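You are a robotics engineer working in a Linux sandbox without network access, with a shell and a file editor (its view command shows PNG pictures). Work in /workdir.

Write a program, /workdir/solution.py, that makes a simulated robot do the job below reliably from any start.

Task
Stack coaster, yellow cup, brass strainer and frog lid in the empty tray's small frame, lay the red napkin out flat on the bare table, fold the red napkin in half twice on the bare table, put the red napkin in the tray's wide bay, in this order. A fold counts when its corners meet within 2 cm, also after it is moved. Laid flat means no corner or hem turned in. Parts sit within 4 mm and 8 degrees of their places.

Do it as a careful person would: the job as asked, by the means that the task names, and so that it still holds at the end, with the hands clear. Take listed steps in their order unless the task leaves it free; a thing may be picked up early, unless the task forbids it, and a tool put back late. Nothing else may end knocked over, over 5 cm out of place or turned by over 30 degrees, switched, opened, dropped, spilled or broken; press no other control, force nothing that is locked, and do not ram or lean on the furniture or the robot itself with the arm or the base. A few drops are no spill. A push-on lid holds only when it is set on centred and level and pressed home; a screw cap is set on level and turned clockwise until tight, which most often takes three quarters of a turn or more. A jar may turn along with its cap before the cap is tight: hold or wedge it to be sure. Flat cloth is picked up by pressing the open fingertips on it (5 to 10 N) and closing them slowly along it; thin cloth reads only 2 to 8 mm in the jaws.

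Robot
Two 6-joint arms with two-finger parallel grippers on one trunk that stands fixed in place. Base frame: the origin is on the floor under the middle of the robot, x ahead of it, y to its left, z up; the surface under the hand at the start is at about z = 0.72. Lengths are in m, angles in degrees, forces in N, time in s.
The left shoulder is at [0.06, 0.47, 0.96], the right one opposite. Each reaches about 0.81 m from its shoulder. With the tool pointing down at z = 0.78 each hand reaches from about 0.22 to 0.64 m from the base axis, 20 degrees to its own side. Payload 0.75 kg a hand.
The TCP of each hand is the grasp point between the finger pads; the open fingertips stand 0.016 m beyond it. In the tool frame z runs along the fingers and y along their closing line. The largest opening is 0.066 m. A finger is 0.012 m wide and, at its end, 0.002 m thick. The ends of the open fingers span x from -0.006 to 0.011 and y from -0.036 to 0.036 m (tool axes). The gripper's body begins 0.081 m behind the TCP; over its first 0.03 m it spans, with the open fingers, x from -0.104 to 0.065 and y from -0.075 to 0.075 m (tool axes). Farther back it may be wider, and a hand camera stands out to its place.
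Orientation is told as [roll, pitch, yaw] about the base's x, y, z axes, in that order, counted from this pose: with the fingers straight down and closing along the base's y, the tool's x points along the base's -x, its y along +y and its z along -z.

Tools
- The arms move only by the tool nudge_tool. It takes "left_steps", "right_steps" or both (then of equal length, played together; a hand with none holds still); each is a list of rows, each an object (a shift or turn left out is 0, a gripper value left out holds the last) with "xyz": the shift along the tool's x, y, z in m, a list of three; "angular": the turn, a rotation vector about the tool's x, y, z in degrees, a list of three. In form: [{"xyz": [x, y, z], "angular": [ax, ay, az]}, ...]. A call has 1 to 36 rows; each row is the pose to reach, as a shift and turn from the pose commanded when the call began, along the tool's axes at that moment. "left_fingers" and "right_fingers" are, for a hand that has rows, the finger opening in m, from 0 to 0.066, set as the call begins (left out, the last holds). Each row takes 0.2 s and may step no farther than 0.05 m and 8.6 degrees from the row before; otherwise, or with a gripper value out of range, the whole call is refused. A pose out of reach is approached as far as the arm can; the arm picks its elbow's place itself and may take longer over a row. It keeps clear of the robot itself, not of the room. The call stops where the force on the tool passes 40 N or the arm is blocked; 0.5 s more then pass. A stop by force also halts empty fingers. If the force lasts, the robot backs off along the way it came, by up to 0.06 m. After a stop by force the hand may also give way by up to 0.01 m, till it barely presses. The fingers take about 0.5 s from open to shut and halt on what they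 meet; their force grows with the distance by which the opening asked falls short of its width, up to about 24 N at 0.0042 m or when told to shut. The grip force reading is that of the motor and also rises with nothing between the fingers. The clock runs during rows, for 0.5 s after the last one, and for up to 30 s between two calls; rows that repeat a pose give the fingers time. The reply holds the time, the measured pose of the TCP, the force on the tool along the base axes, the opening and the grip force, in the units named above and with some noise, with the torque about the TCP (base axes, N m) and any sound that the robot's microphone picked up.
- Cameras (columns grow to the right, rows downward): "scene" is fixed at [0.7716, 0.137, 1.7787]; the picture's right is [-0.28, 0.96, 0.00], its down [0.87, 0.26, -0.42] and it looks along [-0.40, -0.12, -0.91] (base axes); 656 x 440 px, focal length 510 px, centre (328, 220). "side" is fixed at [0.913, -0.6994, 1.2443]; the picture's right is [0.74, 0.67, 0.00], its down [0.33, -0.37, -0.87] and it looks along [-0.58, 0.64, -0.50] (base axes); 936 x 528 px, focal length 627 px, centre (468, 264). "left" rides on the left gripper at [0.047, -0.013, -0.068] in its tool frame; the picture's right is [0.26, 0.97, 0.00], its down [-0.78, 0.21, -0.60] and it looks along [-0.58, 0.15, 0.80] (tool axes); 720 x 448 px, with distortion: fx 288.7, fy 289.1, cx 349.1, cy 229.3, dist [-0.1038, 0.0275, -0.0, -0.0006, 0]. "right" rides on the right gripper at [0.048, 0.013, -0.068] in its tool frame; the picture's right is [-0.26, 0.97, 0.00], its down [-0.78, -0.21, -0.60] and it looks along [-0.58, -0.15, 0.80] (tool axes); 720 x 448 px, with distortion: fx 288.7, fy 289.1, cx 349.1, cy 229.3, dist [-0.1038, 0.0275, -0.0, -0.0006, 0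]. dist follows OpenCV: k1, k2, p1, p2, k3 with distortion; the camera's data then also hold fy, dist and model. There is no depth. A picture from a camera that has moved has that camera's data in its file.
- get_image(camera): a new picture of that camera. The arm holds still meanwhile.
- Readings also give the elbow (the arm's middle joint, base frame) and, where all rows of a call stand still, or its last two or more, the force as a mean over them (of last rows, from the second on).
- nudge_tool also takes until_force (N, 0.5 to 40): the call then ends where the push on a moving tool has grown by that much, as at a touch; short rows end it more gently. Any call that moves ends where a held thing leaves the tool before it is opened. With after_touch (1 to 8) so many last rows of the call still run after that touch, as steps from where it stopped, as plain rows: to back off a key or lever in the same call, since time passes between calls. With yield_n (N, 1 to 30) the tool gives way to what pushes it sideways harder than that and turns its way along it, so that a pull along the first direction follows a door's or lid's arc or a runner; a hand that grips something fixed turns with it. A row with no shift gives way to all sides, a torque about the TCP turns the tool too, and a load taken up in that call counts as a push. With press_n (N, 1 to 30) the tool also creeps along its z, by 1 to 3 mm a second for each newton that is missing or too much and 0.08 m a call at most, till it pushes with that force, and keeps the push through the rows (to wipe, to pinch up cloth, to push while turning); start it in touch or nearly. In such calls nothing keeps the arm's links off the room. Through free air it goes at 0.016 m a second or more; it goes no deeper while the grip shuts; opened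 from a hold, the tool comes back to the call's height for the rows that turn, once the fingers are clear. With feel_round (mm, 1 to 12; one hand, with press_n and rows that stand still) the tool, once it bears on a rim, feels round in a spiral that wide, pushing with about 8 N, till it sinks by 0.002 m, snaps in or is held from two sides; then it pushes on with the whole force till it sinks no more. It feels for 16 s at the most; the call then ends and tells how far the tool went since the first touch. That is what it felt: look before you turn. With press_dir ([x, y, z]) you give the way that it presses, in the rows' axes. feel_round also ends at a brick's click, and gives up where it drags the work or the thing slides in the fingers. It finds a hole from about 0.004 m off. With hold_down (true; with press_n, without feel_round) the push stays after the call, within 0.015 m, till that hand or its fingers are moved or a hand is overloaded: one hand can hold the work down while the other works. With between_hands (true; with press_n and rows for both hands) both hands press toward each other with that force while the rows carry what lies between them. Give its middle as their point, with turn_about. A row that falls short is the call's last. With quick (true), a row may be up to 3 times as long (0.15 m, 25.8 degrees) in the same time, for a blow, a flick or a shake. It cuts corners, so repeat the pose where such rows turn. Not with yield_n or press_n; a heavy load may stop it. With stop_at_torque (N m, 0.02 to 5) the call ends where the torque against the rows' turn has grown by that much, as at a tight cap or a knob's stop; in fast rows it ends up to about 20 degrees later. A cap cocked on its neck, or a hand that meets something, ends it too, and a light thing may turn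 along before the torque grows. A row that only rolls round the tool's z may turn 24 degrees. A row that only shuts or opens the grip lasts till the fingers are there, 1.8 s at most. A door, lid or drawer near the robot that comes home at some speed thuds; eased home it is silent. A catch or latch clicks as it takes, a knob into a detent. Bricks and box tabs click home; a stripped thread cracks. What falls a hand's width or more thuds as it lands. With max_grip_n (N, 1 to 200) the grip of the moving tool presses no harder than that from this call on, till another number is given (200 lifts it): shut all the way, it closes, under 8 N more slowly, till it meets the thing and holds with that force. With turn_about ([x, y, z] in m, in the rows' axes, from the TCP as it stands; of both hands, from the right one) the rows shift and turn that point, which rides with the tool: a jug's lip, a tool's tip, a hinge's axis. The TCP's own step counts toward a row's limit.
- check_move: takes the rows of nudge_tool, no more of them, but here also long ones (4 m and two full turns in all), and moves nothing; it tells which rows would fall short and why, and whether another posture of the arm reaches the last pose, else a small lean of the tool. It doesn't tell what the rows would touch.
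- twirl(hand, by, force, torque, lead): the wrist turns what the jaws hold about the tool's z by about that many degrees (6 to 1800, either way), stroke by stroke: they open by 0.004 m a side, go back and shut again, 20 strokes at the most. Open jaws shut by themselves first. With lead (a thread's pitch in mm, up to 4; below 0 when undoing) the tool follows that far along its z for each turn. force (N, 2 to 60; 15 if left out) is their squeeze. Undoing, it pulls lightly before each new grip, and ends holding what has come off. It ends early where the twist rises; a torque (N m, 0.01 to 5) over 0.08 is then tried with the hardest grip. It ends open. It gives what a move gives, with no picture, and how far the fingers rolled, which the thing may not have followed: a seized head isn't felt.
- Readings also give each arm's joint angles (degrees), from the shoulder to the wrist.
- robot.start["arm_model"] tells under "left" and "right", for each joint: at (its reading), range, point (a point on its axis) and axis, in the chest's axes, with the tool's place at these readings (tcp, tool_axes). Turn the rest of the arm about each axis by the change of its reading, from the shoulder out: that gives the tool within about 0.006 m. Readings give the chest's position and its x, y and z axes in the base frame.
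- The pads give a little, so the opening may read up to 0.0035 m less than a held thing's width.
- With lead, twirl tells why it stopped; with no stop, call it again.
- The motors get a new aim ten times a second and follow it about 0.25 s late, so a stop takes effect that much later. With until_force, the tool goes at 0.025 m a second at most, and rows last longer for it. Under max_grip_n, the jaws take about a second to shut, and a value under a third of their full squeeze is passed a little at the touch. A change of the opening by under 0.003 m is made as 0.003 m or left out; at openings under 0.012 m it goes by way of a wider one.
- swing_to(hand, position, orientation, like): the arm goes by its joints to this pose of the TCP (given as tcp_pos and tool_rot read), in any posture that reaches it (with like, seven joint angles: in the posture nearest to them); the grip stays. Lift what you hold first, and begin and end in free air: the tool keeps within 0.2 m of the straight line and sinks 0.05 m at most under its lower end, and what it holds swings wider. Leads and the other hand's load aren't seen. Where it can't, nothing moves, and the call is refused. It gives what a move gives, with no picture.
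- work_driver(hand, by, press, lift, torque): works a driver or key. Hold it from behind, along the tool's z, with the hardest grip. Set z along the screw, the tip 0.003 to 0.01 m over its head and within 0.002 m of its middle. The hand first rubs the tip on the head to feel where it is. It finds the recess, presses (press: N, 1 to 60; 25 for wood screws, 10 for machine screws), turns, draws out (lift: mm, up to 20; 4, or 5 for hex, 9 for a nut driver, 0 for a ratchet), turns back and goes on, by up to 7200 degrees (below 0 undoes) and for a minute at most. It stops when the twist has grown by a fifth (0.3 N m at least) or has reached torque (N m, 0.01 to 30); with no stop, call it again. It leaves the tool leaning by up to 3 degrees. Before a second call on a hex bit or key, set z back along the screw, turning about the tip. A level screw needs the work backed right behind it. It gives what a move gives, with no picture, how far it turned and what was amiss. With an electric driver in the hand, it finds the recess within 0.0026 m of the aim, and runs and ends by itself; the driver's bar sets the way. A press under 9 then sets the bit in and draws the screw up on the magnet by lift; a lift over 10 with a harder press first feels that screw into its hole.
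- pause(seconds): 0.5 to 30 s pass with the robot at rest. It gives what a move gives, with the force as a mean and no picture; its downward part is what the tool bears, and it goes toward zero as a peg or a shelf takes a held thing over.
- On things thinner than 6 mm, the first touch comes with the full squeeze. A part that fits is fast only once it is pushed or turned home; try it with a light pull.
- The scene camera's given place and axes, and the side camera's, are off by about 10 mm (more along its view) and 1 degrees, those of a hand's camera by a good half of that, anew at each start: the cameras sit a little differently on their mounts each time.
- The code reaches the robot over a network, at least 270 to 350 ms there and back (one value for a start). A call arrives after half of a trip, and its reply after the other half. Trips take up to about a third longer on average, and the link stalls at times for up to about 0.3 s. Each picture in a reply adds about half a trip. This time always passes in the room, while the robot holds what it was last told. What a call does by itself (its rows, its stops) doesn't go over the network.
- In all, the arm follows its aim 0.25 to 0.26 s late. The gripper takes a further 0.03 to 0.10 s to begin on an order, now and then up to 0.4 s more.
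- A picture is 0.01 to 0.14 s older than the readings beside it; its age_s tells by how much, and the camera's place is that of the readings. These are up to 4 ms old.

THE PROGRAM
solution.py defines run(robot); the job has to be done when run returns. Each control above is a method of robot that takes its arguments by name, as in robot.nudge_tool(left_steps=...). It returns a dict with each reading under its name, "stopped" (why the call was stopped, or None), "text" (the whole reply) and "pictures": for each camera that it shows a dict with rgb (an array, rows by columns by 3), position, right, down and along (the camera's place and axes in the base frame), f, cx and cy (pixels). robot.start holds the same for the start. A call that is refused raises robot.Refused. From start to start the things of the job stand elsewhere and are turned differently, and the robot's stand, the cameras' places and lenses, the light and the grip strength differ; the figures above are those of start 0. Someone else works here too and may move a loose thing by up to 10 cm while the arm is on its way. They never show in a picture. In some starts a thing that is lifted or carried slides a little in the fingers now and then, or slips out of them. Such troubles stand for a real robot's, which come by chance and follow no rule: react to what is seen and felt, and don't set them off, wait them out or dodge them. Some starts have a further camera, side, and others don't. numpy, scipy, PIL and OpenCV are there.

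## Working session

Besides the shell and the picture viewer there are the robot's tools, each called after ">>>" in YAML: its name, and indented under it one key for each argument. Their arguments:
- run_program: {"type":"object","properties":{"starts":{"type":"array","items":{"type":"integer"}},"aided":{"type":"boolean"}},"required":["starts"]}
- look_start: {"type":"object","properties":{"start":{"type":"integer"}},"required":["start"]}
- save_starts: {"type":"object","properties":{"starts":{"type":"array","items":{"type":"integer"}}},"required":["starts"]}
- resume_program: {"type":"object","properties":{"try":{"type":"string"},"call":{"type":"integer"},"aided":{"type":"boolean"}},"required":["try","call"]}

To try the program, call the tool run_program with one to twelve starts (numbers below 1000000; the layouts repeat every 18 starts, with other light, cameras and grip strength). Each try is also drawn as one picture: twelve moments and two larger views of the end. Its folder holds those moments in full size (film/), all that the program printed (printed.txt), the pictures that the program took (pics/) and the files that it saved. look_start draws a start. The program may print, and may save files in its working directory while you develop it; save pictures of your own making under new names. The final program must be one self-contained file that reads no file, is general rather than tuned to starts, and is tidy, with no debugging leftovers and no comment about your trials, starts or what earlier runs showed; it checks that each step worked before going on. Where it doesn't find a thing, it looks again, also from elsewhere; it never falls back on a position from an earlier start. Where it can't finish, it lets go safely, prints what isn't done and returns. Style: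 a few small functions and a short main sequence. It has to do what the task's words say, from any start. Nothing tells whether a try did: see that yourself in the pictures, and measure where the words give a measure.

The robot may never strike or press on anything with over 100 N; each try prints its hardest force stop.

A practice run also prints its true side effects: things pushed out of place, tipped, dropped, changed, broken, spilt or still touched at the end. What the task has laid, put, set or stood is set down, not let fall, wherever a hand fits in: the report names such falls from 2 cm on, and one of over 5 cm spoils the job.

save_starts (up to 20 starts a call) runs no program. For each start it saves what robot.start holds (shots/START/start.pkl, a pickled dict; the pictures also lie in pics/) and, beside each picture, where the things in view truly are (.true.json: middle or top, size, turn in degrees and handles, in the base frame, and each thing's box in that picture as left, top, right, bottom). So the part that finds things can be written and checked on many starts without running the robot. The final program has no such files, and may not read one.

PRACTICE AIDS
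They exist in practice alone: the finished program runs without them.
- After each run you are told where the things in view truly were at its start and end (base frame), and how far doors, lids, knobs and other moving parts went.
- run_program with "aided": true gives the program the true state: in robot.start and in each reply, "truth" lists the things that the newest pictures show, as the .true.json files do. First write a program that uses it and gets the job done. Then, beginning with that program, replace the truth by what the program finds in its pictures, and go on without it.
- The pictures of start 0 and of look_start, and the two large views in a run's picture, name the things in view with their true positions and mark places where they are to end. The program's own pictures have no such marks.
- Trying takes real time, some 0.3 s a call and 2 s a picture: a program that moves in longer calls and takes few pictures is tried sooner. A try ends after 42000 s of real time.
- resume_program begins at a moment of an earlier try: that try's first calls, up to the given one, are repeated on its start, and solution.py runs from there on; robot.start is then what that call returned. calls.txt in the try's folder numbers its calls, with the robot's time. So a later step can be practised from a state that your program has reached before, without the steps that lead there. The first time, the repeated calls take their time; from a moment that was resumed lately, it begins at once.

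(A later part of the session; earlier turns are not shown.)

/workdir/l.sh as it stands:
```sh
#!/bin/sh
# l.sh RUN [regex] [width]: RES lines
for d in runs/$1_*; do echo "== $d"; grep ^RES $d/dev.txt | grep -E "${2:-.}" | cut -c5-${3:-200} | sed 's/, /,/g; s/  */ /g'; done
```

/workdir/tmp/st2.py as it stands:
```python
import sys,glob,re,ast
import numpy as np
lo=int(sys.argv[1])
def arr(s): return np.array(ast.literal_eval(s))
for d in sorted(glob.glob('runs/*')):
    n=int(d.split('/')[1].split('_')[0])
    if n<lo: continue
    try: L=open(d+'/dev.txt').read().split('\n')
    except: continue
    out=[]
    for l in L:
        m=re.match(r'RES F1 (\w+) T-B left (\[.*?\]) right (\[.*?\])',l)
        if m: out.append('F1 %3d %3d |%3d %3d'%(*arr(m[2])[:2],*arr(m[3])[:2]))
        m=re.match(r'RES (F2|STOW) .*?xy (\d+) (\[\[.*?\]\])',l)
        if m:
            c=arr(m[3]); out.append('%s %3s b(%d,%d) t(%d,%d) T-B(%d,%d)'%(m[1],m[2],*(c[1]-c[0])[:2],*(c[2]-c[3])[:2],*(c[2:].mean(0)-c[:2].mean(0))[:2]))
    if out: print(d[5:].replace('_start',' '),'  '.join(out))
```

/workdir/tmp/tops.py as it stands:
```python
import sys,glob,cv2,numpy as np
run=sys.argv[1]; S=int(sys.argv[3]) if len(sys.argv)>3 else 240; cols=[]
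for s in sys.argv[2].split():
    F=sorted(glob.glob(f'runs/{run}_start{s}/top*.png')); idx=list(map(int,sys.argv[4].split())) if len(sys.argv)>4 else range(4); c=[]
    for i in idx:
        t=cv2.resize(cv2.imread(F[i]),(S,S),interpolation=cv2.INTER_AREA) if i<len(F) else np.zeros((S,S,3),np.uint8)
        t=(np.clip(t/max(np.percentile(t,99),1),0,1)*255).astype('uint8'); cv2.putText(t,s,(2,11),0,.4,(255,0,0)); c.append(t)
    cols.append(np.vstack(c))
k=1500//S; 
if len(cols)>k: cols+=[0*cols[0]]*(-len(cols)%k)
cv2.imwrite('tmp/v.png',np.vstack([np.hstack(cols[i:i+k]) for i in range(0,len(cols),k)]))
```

```bash
cd /workdir; python3 tmp/tops.py 227 '309 315 316' 330 '0 1 2 3'; ./l.sh 227 'off|far|F2|taken' 330 | sed -n 1,60p
```

```text
== runs/227_start307
 taken True [0.002,0.002] [[-20,-1,-27],[-20,-5,-36]] [40,22,95,43]
 far [479,52] c [[-11,12,1],[-2,4,7],[-227,32,96],[-234,33,99]] tips [[-209,126,75],[-205,46,73]] ['hd-37 t40>-39','hd0 t44>77'] [0.002,0.002]
 far [477,52] c [[-9,10,1],[1,4,7],[-109,7,98],[-115,6,104]] tips [[-85,111,91],[-96,21,70]] ['hd6 t32>-36','hd0 t28>68'] [0.002,0.002]
 far [477,54] c [[-10,12,1],[0,5,8],[-59,11,55],[-63,8,63]] tips [[-28,114,42],[-52,23,25]] ['hd42 t32>-36','hd0 t17>54'] [0.002,0.002]
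 far [477,54] c [[-10,12,1],[0,5,8],[-55,13,43],[-58,10,51]] tips [[-17,111,16],[-49,22,12]] ['hd49 t32>-31','hd0 t15>51'] [0.002,0.002]
 off [469,49] [[-4,-5,1],[3,5,8],[-1,-49,43],[4,-53,48]] tip [-2,-53,14]
 off [469,53] [[-4,-5,1],[3,5,2],[8,0,5],[12,3,8]] tip [-2,26,13]
F2 True 3D 19 xy 17 [[-9,-6,1],[-2,4,2],[3,-1,5],[7,2,8]]
 taken True [0.0027,0.002] [[-27,5,-15],[-32,1,-25],[-43,-2,-10],[-47,-6,-11]] [60,30,99,56]
 off [462,435] [[-5,2,7],[5,-2,8],[14,-16,10],[15,-12,13]] tip [-44,8,73]
== runs/227_start309
 taken True [0.0023,0.0019] [[-20,7,-27],[-31,-12,-31]] [43,24,95,43]
 far [484,60] c [[1,15,3],[3,1,6],[-216,51,101],[-231,35,90]] tips [[-203,136,75],[-199,61,73]] ['hd-36 t36>-35','hd0 t45>77'] [0.0024,0.0019]
 far [483,60] c [[0,15,3],[3,1,5],[-98,24,101],[-115,6,98]] tips [[-81,106,93],[-89,31,71]] ['hd6 t32>-35','hd1 t28>70'] [0.0024,0.0019]
 far [483,60] c [[1,15,3],[4,1,6],[-47,23,57],[-64,5,58]] tips [[-25,111,41],[-45,31,24]] ['hd43 t32>-34','hd0 t17>55'] [0.0025,0.0019]
 far [483,60] c [[5,14,5],[8,1,9],[-47,21,46],[-55,-1,50]] tips [[-18,107,20],[-45,27,13]] ['hd50 t32>-31','hd1 t15>50'] [0.0026,0.0019]
 off [493,58] [[-7,-1,4],[7,1,7],[-29,-87,26],[-3,-86,38]] tip [1,-73,15]
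 off [468,78] [[-6,-3,4],[7,3,8],[-16,-68,26],[-17,-40,27]] tip [25,-8,14]
F2 True 3D 85 xy 85 [[-7,38,4],[6,43,8],[-15,-39,13],[17,-42,14]]
 taken True [0.002,0.0019] [[-24,-2,-35],[-30,-8,-42],[0,-23,41],[-13,-28,58]] [59,30,99,56]
 taken True [0.0022,0.003] [[-40,8,-24],[-44,2,-33],[2,-21,43],[-8,-28,57]] [60,30,95,56]
 off [521,486] [[-5,1,13],[5,-1,15],[-32,-94,22],[-22,-105,17]] tip [-55,0,71]
== runs/227_start311
 taken True [0.0017,0.0017] [[-23,7,-40],[-24,1,-47]] [42,25,101,43]
 far [496,26] c [[-2,11,1],[2,4,5],[-209,68,111],[-215,66,112]] tips [[-188,163,76],[-183,73,76]] ['hd-37 t39>-39','hd0 t45>76'] [0.002,0.0017]
 far [487,44] c [[-3,8,1],[4,3,6],[-127,10,111],[-132,5,114]] tips [[-101,113,89],[-113,15,69]] ['hd6 t31>-35','hd-0 t28>68'] [0.002,0.0017]
 far [486,46] c [[-4,7,1],[3,2,5],[-60,16,70],[-66,9,73]] tips [[-26,120,40],[-55,21,25]] ['hd42 t33>-36','hd-0 t17>54'] [0.002,0.0017]
 far [486,46] c [[-6,6,1],[1,1,6],[-54,18,58],[-59,12,63]] tips [[-17,120,18],[-50,22,13]] ['hd50 t32>-33','hd0 t15>48'] [0.002,0.0017]
 off [483,44] [[-3,-4,1],[3,4,7],[-12,-59,47],[-8,-63,48]] tip [-16,-50,14]
 off [483,44] [[-2,-4,1],[2,4,2],[-5,16,1],[1,12,3]] tip [-16,30,13]
F2 True 3D 20 xy 20 [[-1,-11,1],[3,-3,2],[-4,9,1],[2,5,3]]
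 taken True [0.0026,0.0023] [[-30,3,-16],[-32,0,-25],[-28,3,-38],[-27,-1,-37]] [61,26,95,56]
 off [460,529] [[1,-3,7],[-1,4,8],[-6,12,7],[-9,7,9]] tip [-46,7,75]
== runs/227_start312
 taken True [0.0019,0.0019] [[-27,0,-40],[-31,-8,-33]] [43,23,96,43]
 far [491,27] c [[11,22,3],[5,-4,5],[-205,48,109],[-207,43,101]] tips [[-181,145,74],[-178,59,74]] ['hd-37 t39>-39','hd1 t44>76'] [0.0019,0.0019]
 far [485,43] c [[5,25,3],[6,-1,5],[-128,10,113],[-133,-2,106]] tips [[-105,109,93],[-114,16,71]] ['hd5 t32>-36','hd-0 t28>67'] [0.0019,0.0019]
 far [485,46] c [[4,24,3],[5,-2,5],[-60,14,70],[-67,0,64]] tips [[-30,115,38],[-56,20,26]] ['hd42 t33>-36','hd-0 t17>53'] [0.0019,0.0019]
 far [485,46] c [[5,24,3],[7,-3,5],[-54,17,58],[-59,1,53]] tips [[-18,115,19],[-51,21,14]] ['hd49 t32>-34','hd0 t15>50'] [0.0019,0.0019]
 off [474,51] [[-14,-1,3],[14,1,5],[-24,-51,55],[1,-63,55]] tip [-7,-57,14]
 off [474,68] [[-14,-2,1],[14,2,1],[3,6,1],[20,-4,5]] tip [-4,6,12]
F2 True 3D 34 xy 34 [[-19,-2,1],[9,2,1],[-4,6,1],[15,-5,6]]
 taken True [0.0026,0.0026] [[-29,0,-26],[-38,-3,-27],[-31,-3,-28],[-39,-9,-13]] [62,27,95,56]
 off [413,435] [[-5,1,8],[5,-1,11],[-6,-7,11],[2,-24,16]] tip [-47,0,76]
== runs/227_start315
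 taken True [0.0017,0.0021] [[-27,5,-7],[-33,-10,-44]] [44,23,96,43]
 far [431,30] c [[-1,17,2],[2,0,5],[-192,-12,84],[-224,-9,102]] tips [[-178,92,54],[-189,12,72]] ['hd-36 t36>-37','hd0 t44>77'] [0.0017,0.0021]
 far [433,25] c [[2,14,1],[0,-5,1],[-86,7,81],[-119,4,102]] tips [[-89,108,68],[-90,28,67]] ['hd6 t33>-33','hd1 t28>70'] [0.0017,0.0021]
 far [438,23] c [[4,16,1],[2,-2,5],[-38,12,37],[-68,8,66]] tips [[-47,113,30],[-48,32,25]] ['hd43 t32>-35','hd0 t17>55'] [0.0017,0.0019]
 far [438,23] c [[5,11,1],[2,-4,9],[-38,4,25],[-65,1,55]] tips [[-43,109,16],[-46,25,12]] ['hd50 t32>-34','hd0 t15>49'] [0.0017,0.0019]
 off [450,19] [[-7,2,1],[7,-2,6],[-31,-54,26],[-5,-76,45]] tip [-14,-57,14]
 off [421,32] [[-6,0,1],[6,0,5],[-41,-49,24],[-6,-95,14]] tip [14,16,13]
F2 False 3D 96 xy 95 [[6,36,1],[18,36,5],[-29,-13,24],[6,-59,14]]
 taken True [0.0013,0.0017] [[-22,59,-14],[-34,57,-15],[12,2,29],[-8,-28,46]] [61,29,105,56]
 taken True [0.0019,0.0017] [[-23,57,-17],[-35,55,-18],[23,-9,25],[-3,-35,47]] [60,29,103,56]
 taken True [0.0015,0.0017] [[-26,57,-18],[-38,55,-18],[33,-12,26],[-4,-30,45]] [60,32,105,56]
 off [404,188] [[-48,42,7],[48,-43,15],[36,40,10],[-66,-9,9]] tip [17,135,76]
== runs/227_start316
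 taken True [0.0018,0.002] [[-29,8,-25],[-27,-7,-33]] [40,25,100,43]
```

View /workdir/tmp/v.png

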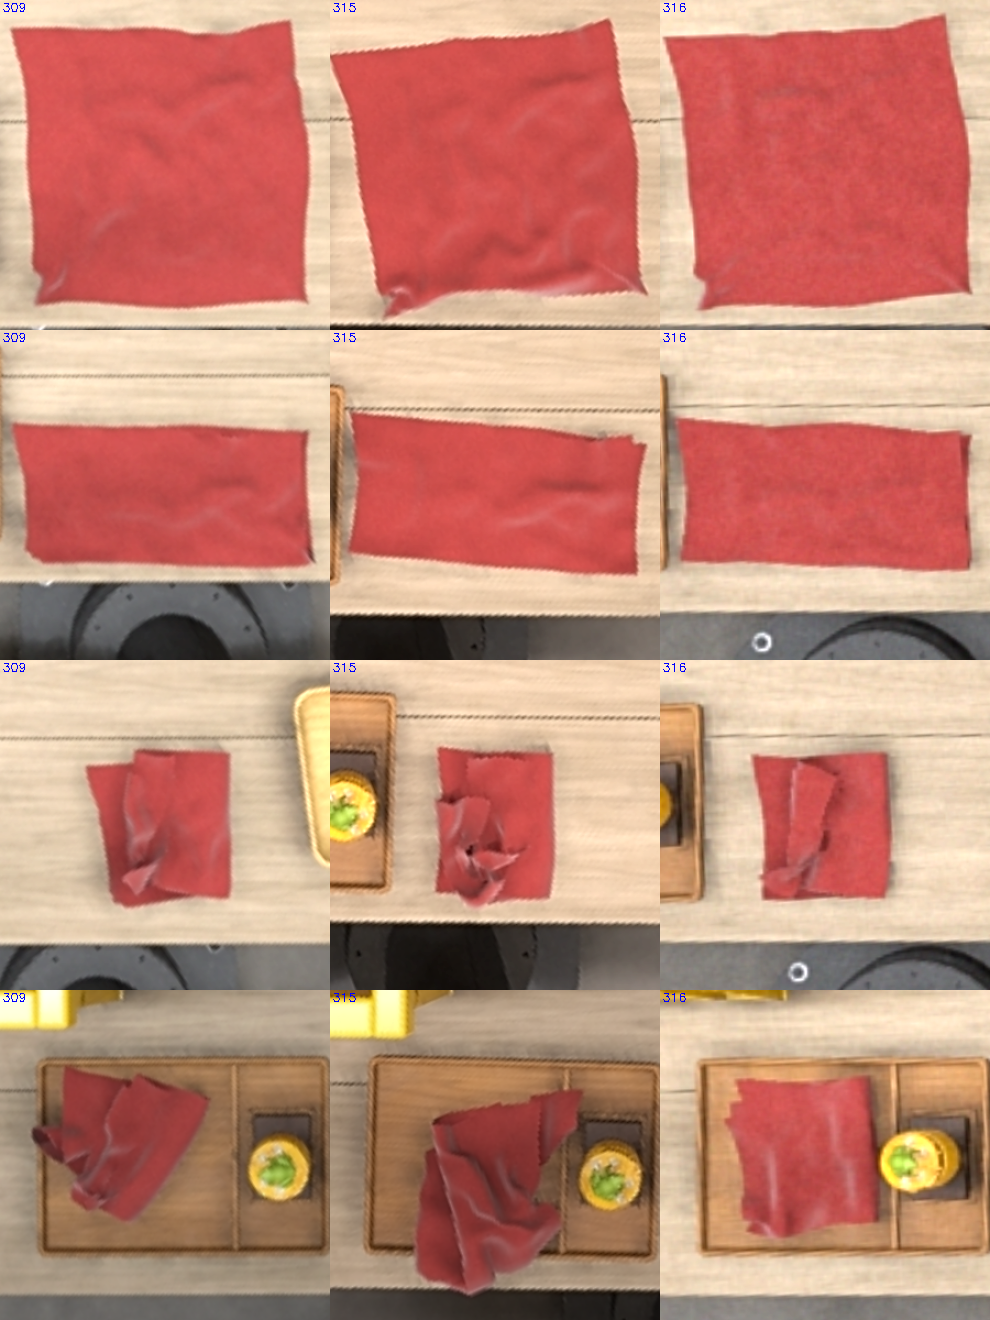

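```bash
cd /workdir; python3 tmp/st2.py 222 | grep -v '^227'; ./l.sh 227 'off|far|F2|taken' 230 | sed -n '/316/,/317/p'
```

```text
222 252 F1   9   6 |  4   6  F2  16 b(10,5) t(-4,5) T-B(5,9)  STOW  33 b(-6,19) t(3,3) T-B(-9,21)
222 253 F1   5  11 |  7   9  F2  36 b(5,9) t(7,36) T-B(3,-3)  STOW  16 b(4,7) t(5,5) T-B(0,10)
222 255 F1   9   9 |  6  14  F2  12 b(9,5) t(-10,6) T-B(-3,0)  STOW  20 b(-3,12) t(14,-4) T-B(-11,-2)
222 256 F1  10  11 | 11  14  F2  19 b(6,13) t(10,-2) T-B(9,3)  STOW  16 b(1,16) t(10,3) T-B(-5,-2)
222 258 F1   6   6 |  4  13  F2  14 b(8,5) t(-12,9) T-B(2,-2)  STOW  13 b(1,7) t(2,6) T-B(-5,-5)
222 260 F1   6   9 |  7  10  F2  18 b(6,9) t(-6,5) T-B(-1,11)  STOW 256 b(-5,5) t(15,-23) T-B(61,237)
222 261 F1   5   5 | -4  20  F2  68 b(5,5) t(-3,18) T-B(5,-56)  STOW  84 b(4,4) t(-19,6) T-B(-23,-78)
222 262 F1  35  -5 |  7  -8  F2  50 b(35,-7) t(0,14) T-B(-2,-37)  STOW 153 b(81,99) t(68,54) T-B(-11,-50)
222 263 F1   4  12 |  8  11  F2  11 b(4,11) t(-9,4) T-B(3,0)  STOW  75 b(-4,29) t(-12,-14) T-B(6,52)
223 264 F1   7   6 |  9  12  F2  19 b(6,7) t(-12,10) T-B(3,-10)  STOW  24 b(4,8) t(0,10) T-B(0,-15)
223 265 F1   4   9 |  4  12  F2  33 b(5,10) t(-4,8) T-B(12,-22)  STOW  22 b(-4,14) t(-1,9) T-B(-2,-10)
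223 266 F1   4  13 |  4  11  F2  19 b(7,9) t(2,6) T-B(-3,11)  STOW  11 b(-1,11) t(2,8) T-B(-3,0)
223 267 F1   1   6 | -9   9  F2  31 b(4,-1) t(-26,9) T-B(5,-19)  STOW 115 b(-13,44) t(-12,-10) T-B(-4,88)
223 268 F1   4   6 |  3   9  F2  13 b(4,7) t(-5,3) T-B(8,3)  STOW  34 b(-12,28) t(3,2) T-B(-9,17)
223 269 F1  -5  13 |  4  14  F2  17 b(1,12) t(-4,2) T-B(0,-10)  STOW  25 b(0,11) t(1,5) T-B(-5,-17)
223 270 F1  10   5 |  5  10  F2  11 b(11,3) t(-7,6) T-B(3,4)  STOW  12 b(7,4) t(3,4) T-B(-3,8)
223 271 F1  -3 -20 |-11 -11  F2  35 b(-4,-20) t(-25,20) T-B(-8,10)  STOW  42 b(1,-30) t(-3,30) T-B(-24,-6)
223 272 F1   4  17 |  8  19  F2  16 b(2,15) t(2,-3) T-B(2,7)  STOW  23 b(-6,22) t(3,0) T-B(-5,1)
223 273 F1   7   8 |  6   8  F2  23 b(7,4) t(-5,14) T-B(11,-11)  STOW  21 b(1,4) t(0,11) T-B(-2,-13)
223 274 F1  14   6 |  7   8  F2  28 b(9,4) t(-7,11) T-B(-20,0)  STOW  26 b(2,10) t(3,10) T-B(-20,-4)
223 275 F1  38  10 |  6   3
224 276 F1   5  11 |  9  17  F2  72 b(4,9) t(-6,6) T-B(6,-64)  STOW  82 b(1,5) t(-2,8) T-B(-18,-73)
224 278 F1   9   6 |  8  15  F2  19 b(10,4) t(-8,3) T-B(-6,12)  STOW  19 b(10,-8) t(-1,4) T-B(-10,5)
224 279 F1   7  12 |  6  11  F2 287 b(7,12) t(6,11) T-B(-17,-274)
224 280 F1   5   8 | 10  10  F2 286 b(5,9) t(9,10) T-B(-11,-277)
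224 281 F1   3   9 |  9   8  F2  14 b(5,8) t(-4,8) T-B(-1,6)  STOW  13 b(0,10) t(5,8) T-B(-3,-3)
224 282 F1   5   5 |  5   8  F2  15 b(5,3) t(-8,4) T-B(-8,-3)  STOW  23 b(6,2) t(-14,9) T-B(-13,-2)
224 283 F1   7  11 |  4  11  F2  13 b(7,8) t(-9,7) T-B(5,1)  STOW  14 b(0,12) t(1,6) T-B(-5,-4)
224 284 F1  13  14 | -5  14  F2  38 b(13,8) t(-25,0) T-B(5,-32)  STOW  34 b(-8,10) t(-21,3) T-B(3,-22)
224 285 F1   2   9 |  9  12  F2  11 b(3,6) t(-8,8) T-B(-2,2)  STOW 236 b(14,-10) t(4,2) T-B(16,230)
224 286 F1   4  14 |  8  16  F2  15 b(3,15) t(4,2) T-B(-3,2)  STOW  18 b(-4,16) t(5,5) T-B(-5,-7)
224 287 F1   6  13 | -6  24  F2  17 b(5,10) t(-7,10) T-B(11,-3)  STOW  36 b(0,11) t(1,12) T-B(8,-24)
224 288 F1  10   9 |  6  12  F2  15 b(10,8) t(-4,1) T-B(-6,10)  STOW  12 b(2,10) t(4,8) T-B(-8,4)
225 248 F1   8   8 |  7  13  F2  15 b(9,7) t(-8,8) T-B(3,-7)  STOW  18 b(14,-8) t(0,4) T-B(-2,-12)
225 261 F1  11  35 | 13  14  F2  81 b(0,32) t(1,-22) T-B(4,-54)  STOW  61 b(-38,47) t(9,2) T-B(14,9)
225 279 F1  10   6 | 10  10  F2  23 b(8,8) t(-6,-4) T-B(16,-12)  STOW  41 b(-2,12) t(8,-26) T-B(8,-20)
225 280 F1 -12  -7 |-21   8  F2  53 b(-8,-7) t(-46,5) T-B(-26,-1)  STOW 236 b(7,-156) t(-82,-69) T-B(55,104)
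225 287 F1   7  12 |  3   7  F2  16 b(6,11) t(-12,11) T-B(-2,-1)  STOW  20 b(1,8) t(1,9) T-B(-5,-11)
225 289 F1   4  20 |  2  20  F2  17 b(8,13) t(-7,-1) T-B(8,-9)  STOW  16 b(14,-10) t(0,-8) T-B(-4,-2)
225 290 F1 107  -7 |  1 -21  F2 107 b(94,3) t(-20,36) T-B(46,-14)  STOW 131 b(100,86) t(-51,48) T-B(39,2)
225 291 F1   7  12 |  7  13  F2  25 b(9,1) t(-22,2) T-B(9,-4)  STOW  30 b(2,0) t(18,25) T-B(3,-17)
225 292 F1   2  44 | 12  25  F2  53 b(2,53) t(-7,2) T-B(-3,5)  STOW  74 b(-1,74) t(0,-1) T-B(11,4)
225 293 F1   3   2 |-14  20  F2  14 b(1,0) t(-14,-1) T-B(0,-11)  STOW  92 b(-44,34) t(7,-10) T-B(1,66)
225 294 F1  15   7 | -1  22  F2  25 b(18,7) t(2,-16) T-B(10,6)  STOW 129 b(-29,8) t(29,-26) T-B(79,89)
225 296 F1   8   7 |  6  11  F2  19 b(6,7) t(-4,6) T-B(10,9)  STOW 194 b(10,10) t(5,14) T-B(25,180)
226 289 F1   7   8 |  6  11  F2  13 b(8,6) t(-8,10) T-B(2,5)  STOW   9 b(-1,9) t(4,7) T-B(-4,1)
226 290 F1  14  14 | 13  12  F2  16 b(15,7) t(-4,0) T-B(4,4)  STOW  15 b(15,5) t(-2,6) T-B(0,-3)
226 292 F1   9   6 |  7  15  F2  10 b(8,5) t(-10,4) T-B(2,3)  STOW  17 b(-2,9) t(2,6) T-B(0,-9)
226 296 F1  13  34 |  8  12  F2  72 b(11,34) t(-8,72) T-B(-1,-10)  STOW 135 b(-2,29) t(75,90) T-B(-32,-57)
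226 299 F1   5  13 |  6  16  F2  35 b(-3,15) t(5,-2) T-B(7,26)  STOW  97 b(22,64) t(8,-16) T-B(2,57)
226 302 F1   4  14 |  7  11  F2  21 b(7,10) t(-7,8) T-B(-5,12)  STOW  25 b(-17,19) t(-2,10) T-B(4,-3)
226 303 F1  -5  36 | 23  34  F2  33 b(-6,31) t(25,-16) T-B(-8,0)  STOW 172 b(-7,40) t(42,-15) T-B(41,144)
226 304 F1 -14  20 |  4  21  F2  33 b(-13,20) t(-5,-11) T-B(-13,13)  STOW 149 b(7,44) t(4,0) T-B(-5,128)
226 306 F1   8   9 |  5   9  F2  23 b(6,10) t(1,-2) T-B(-2,18)  STOW  23 b(-1,14) t(8,-1) T-B(-8,12)
== runs/227_start316
 taken True [0.0018,0.002] [[-29,8,-25],[-27,-7,-33]] [40,25,100,43]
 far [438,45] c [[-8,9,4],[-3,2,9],[-220,7,99],[-235,11,92]] tips [[-201,107,66],[-205,30,70]] ['hd-36 t38>-38','hd1 t44>77'] [0.0018,0.002]
 far [437,39] c [[-4,7,4],[1,0,9],[-97,4,99],[-107,7,102]] tips [[-82,110,81],[-88,29,68]] ['hd6 t32>-34','hd1 t28>69'] [0.0018,0.002]
 far [437,39] c [[-4,7,4],[1,0,10],[-48,7,60],[-58,9,64]] tips [[-34,115,35],[-46,30,25]] ['hd42 t32>-35','hd1 t17>56'] [0.0018,0.002]
 far [437,39] c [[-7,6,4],[-2,0,10],[-49,6,49],[-58,10,55]] tips [[-29,115,17],[-47,26,14]] ['hd50 t31>-36','hd0 t15>50'] [0.0018,0.002]
 off [433,36] [[-3,-3,4],[3,3,9],[-17,-80,18],[-20,-85,7]] tip [8,-64,16]
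 off [433,36] [[-3,-3,4],[3,3,9],[-19,-80,18],[-23,-85,6]] tip [6,21,15]
F2 True 3D 91 xy 91 [[8,39,4],[14,44,9],[-9,-39,18],[-12,-44,6]]
 taken True [0.0016,0.0022] [[-20,44,-18],[-24,44,-26],[-21,0,-39],[12,-16,52]] [62,29,100,56]
 taken True [0.0029,0.0022] [[-29,2,-8],[-29,-5,-15],[-10,0,-33],[9,-6,-47]] [64,28,105,56]
 off [465,326] [[1,-4,7],[-1,4,13],[-23,13,7],[-39,17,12]] tip [-44,13,75]
== runs/227_start317
```

```bash
cd /workdir; grep -n "'off'\|'far'" -A6 dev/log3.py | head -40; python3 tmp/crop.py '227_309 227_316 227_319' 'far:0:right:0 far:1:right:0 far:2:right:0' 3 '(120,0,600,400)'
```

```text
73:    if n=='far':
74-        far=a[0]; c=O4(tc()); o=far.corner; log('RES  far',mm(o[:2]),'c',EU(far,c-o),'tips',[EU(far,x.tip-o) for x in rig.arms],[show(x.pose) for x in rig.arms],[x.width for x in rig.arms])
75:    if n=='off': c=O4(tc()); o=at_height(c[:2].mean(0),0); log('RES  off',mm(o[:2]),mm(c-o),'tip',mm(a[0].tip-o))
76-    if n=='carry':
77-        c=O4(tc()); L=rig.left; log('RES  carry',a[0],L.width,show(L.pose),mm(L.tip-TRAY.place),[inhand(L,p) for p in c])
78-        if P.get('pics',1): SPY[0].get_image(camera='scene')
79-    if n=='taken':
80-        end,r=a; B=rig.arms[::end.side][1]; c=O4(tc()); SPY[0].get_image(camera=rig.arms[::end.side][0].side); log('RES  taken',r,[x.width for x in rig.arms],[inhand(B,p) for p in c[2 if end.side>0 else 0:]],r and mm([*end.bite[:2],end.span,end.ear]))
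81-    if n=='hem': c=tc(False); log('RES  hem',a[0] and [(nearest(c,t[0]),int(1000*norm(t[0]-c[nearest(c,t[0])]))) for t in a[0].values()],mm((c-lay_site(rig.room))[:,:2]))
```

View /workdir/tmp/v.png

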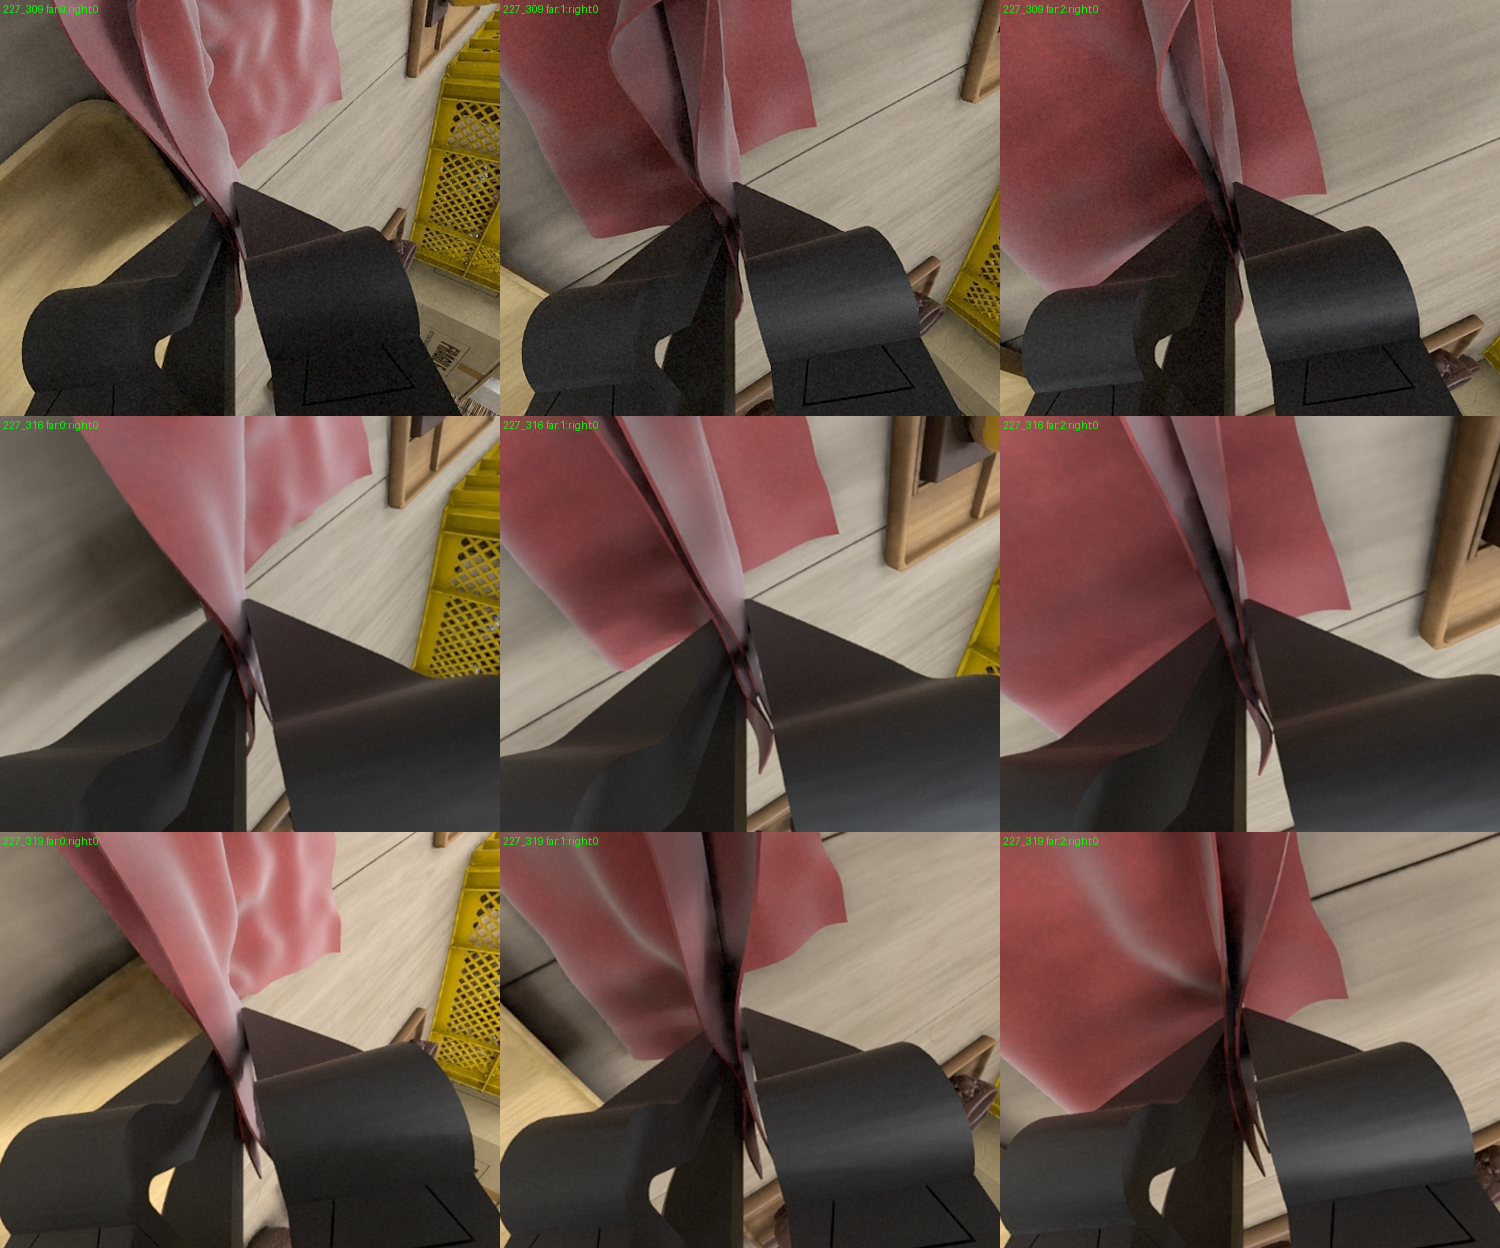

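```bash
cd /workdir; for d in bak/src_2*; do echo $d $(grep -h "corner_hand(tip" $d/h_turn.py | tr -s ' ' | cut -c1-100) $(grep -h "  smooth_off" $d/h_turn.py | tr -s ' ' | tr '\n' ';' | cut -c1-200); done
```

```text
bak/src_200 smooth_off(rig, rig.right, far.axes[0]); smooth_off(rig, rig.left, TRAY.pose[:3, 0]);
bak/src_203 smooth_off(rig, rig.right, far.axes[0]); smooth_off(rig, rig.left, toward(TRAY.yaw - 15));
bak/src_204 smooth_off(rig, rig.right, far.axes[0]); smooth_off(rig, rig.left, toward(TRAY.yaw - 15));
bak/src_207 rig.right: far.corner_hand(tip, 60 - 50 NOTES.md __pycache__ b.sh bak build.sh dev dev.txt l.sh lg.sh pics pin.sh r.sh res.sh runs shots show.sh solution.py src start0 states tmp v2.sh v3.sh v4.sh share, 10)} smooth_off(rig, rig.arms, far.axes[0]); smooth_off(rig, [rig.left], toward(TRAY.yaw - 15));
bak/src_208 rig.right: far.corner_hand(tip, 60 - 50 NOTES.md __pycache__ b.sh bak build.sh dev dev.txt l.sh lg.sh pics pin.sh r.sh res.sh runs shots show.sh solution.py src start0 states tmp v2.sh v3.sh v4.sh share, 10)} smooth_off(rig, rig.arms, far.axes[0]); smooth_off(rig, [rig.left], toward(TRAY.yaw - 15));
bak/src_210 rig.right: far.corner_hand(tip, 60 - 50 NOTES.md __pycache__ b.sh bak build.sh dev dev.txt l.sh lg.sh pics pin.sh r.sh res.sh runs shots show.sh solution.py src start0 states tmp v2.sh v3.sh v4.sh share, 10)} smooth_off(rig, rig.arms, far.axes[0]);
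bak/src_213 rig.right: far.corner_hand(tip, 60 - 50 NOTES.md __pycache__ b.sh bak build.sh dev dev.txt l.sh lg.sh pics pin.sh r.sh res.sh runs shots show.sh solution.py src start0 states tmp v2.sh v3.sh v4.sh share, 10)} smooth_off(rig, rig.arms, far.axes[0]);
bak/src_214 rig.right: far.corner_hand(tip, 60 - 50 NOTES.md __pycache__ b.sh bak build.sh dev dev.txt l.sh lg.sh pics pin.sh r.sh res.sh runs shots show.sh solution.py src start0 states tmp v2.sh v3.sh v4.sh share, 10)} smooth_off(rig, rig.arms, far.axes[0]);
bak/src_215 rig.right: far.corner_hand(tip, 60 - 50 NOTES.md __pycache__ b.sh bak build.sh dev dev.txt l.sh lg.sh pics pin.sh r.sh res.sh runs shots show.sh solution.py src start0 states tmp v2.sh v3.sh v4.sh share, 10)} smooth_off(rig, rig.arms, far.axes[0]);
bak/src_216 rig.right: far.corner_hand(tip, 60 - 50 NOTES.md __pycache__ b.sh bak build.sh dev dev.txt l.sh lg.sh pics pin.sh r.sh res.sh runs shots show.sh solution.py src start0 states tmp v2.sh v3.sh v4.sh share, 10)} smooth_off(rig, rig.arms, far.axes[0]);
bak/src_217 rig.right: far.corner_hand(tip, 60 - 50 NOTES.md __pycache__ b.sh bak build.sh dev dev.txt l.sh lg.sh pics pin.sh r.sh res.sh runs shots show.sh solution.py src start0 states tmp v2.sh v3.sh v4.sh share, 10)} smooth_off(rig, rig.arms, far.axes[0]);
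bak/src_218 rig.right: far.corner_hand(tip, 60 - 50 NOTES.md __pycache__ b.sh bak build.sh dev dev.txt l.sh lg.sh pics pin.sh r.sh res.sh runs shots show.sh solution.py src start0 states tmp v2.sh v3.sh v4.sh share, 10)} smooth_off(rig, rig.arms, far.axes[0]);
bak/src_219 rig.right: far.corner_hand(tip, 60 - 50 NOTES.md __pycache__ b.sh bak build.sh dev dev.txt l.sh lg.sh pics pin.sh r.sh res.sh runs shots show.sh solution.py src start0 states tmp v2.sh v3.sh v4.sh share, 10)} smooth_off(rig, rig.arms, far.axes[0]);
bak/src_221 rig.right: far.corner_hand(tip, 60 - 50 NOTES.md __pycache__ b.sh bak build.sh dev dev.txt l.sh lg.sh pics pin.sh r.sh res.sh runs shots show.sh solution.py src start0 states tmp v2.sh v3.sh v4.sh share, 10)} smooth_off(rig, rig.arms, far.axes[0]);
bak/src_223 rig.right: far.corner_hand(tip, 60 - 50 NOTES.md __pycache__ b.sh bak build.sh dev dev.txt l.sh lg.sh pics pin.sh r.sh res.sh runs shots show.sh solution.py src start0 states tmp v2.sh v3.sh v4.sh share, 10)} smooth_off(rig, rig.arms, far.axes[0]);
bak/src_224 rig.right: far.corner_hand(tip, 60 - 50 NOTES.md __pycache__ b.sh bak build.sh dev dev.txt l.sh lg.sh pics pin.sh r.sh res.sh runs shots show.sh solution.py src start0 states tmp v2.sh v3.sh v4.sh share, 10)} smooth_off(rig, rig.arms, far.axes[0] NOTES.md __pycache__ b.sh bak build.sh dev dev.txt l.sh lg.sh pics pin.sh r.sh res.sh runs shots show.sh solution.py src start0 states tmp v2.sh v3.sh v4.sh (end.ear + P.get('wipe', .025)));
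bak/src_225 rig.right: far.corner_hand(tip, 60 - 50 NOTES.md __pycache__ b.sh bak build.sh dev dev.txt l.sh lg.sh pics pin.sh r.sh res.sh runs shots show.sh solution.py src start0 states tmp v2.sh v3.sh v4.sh share, 10)} smooth_off(rig, rig.arms, far.axes[0] NOTES.md __pycache__ b.sh bak build.sh dev dev.txt l.sh lg.sh pics pin.sh r.sh res.sh runs shots show.sh solution.py src start0 states tmp v2.sh v3.sh v4.sh (end.ear + P.get('wipe', .025)));
bak/src_226 rig.right: far.corner_hand(tip, 60 - 50 NOTES.md __pycache__ b.sh bak build.sh dev dev.txt l.sh lg.sh pics pin.sh r.sh res.sh runs shots show.sh solution.py src start0 states tmp v2.sh v3.sh v4.sh share, 10)} smooth_off(rig, rig.arms, far.axes[0] NOTES.md __pycache__ b.sh bak build.sh dev dev.txt l.sh lg.sh pics pin.sh r.sh res.sh runs shots show.sh solution.py src start0 states tmp v2.sh v3.sh v4.sh (end.ear + P.get('wipe', .025)));
bak/src_227 rig.right: far.corner_hand(tip, 60 - 50 NOTES.md __pycache__ b.sh bak build.sh dev dev.txt l.sh lg.sh pics pin.sh r.sh res.sh runs shots show.sh solution.py src start0 states tmp v2.sh v3.sh v4.sh share, 10)} smooth_off(rig, rig.arms, far.axes[0] NOTES.md __pycache__ b.sh bak build.sh dev dev.txt l.sh lg.sh pics pin.sh r.sh res.sh runs shots show.sh solution.py src start0 states tmp v2.sh v3.sh v4.sh (end.ear + P.get('wipe', .04)));
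```

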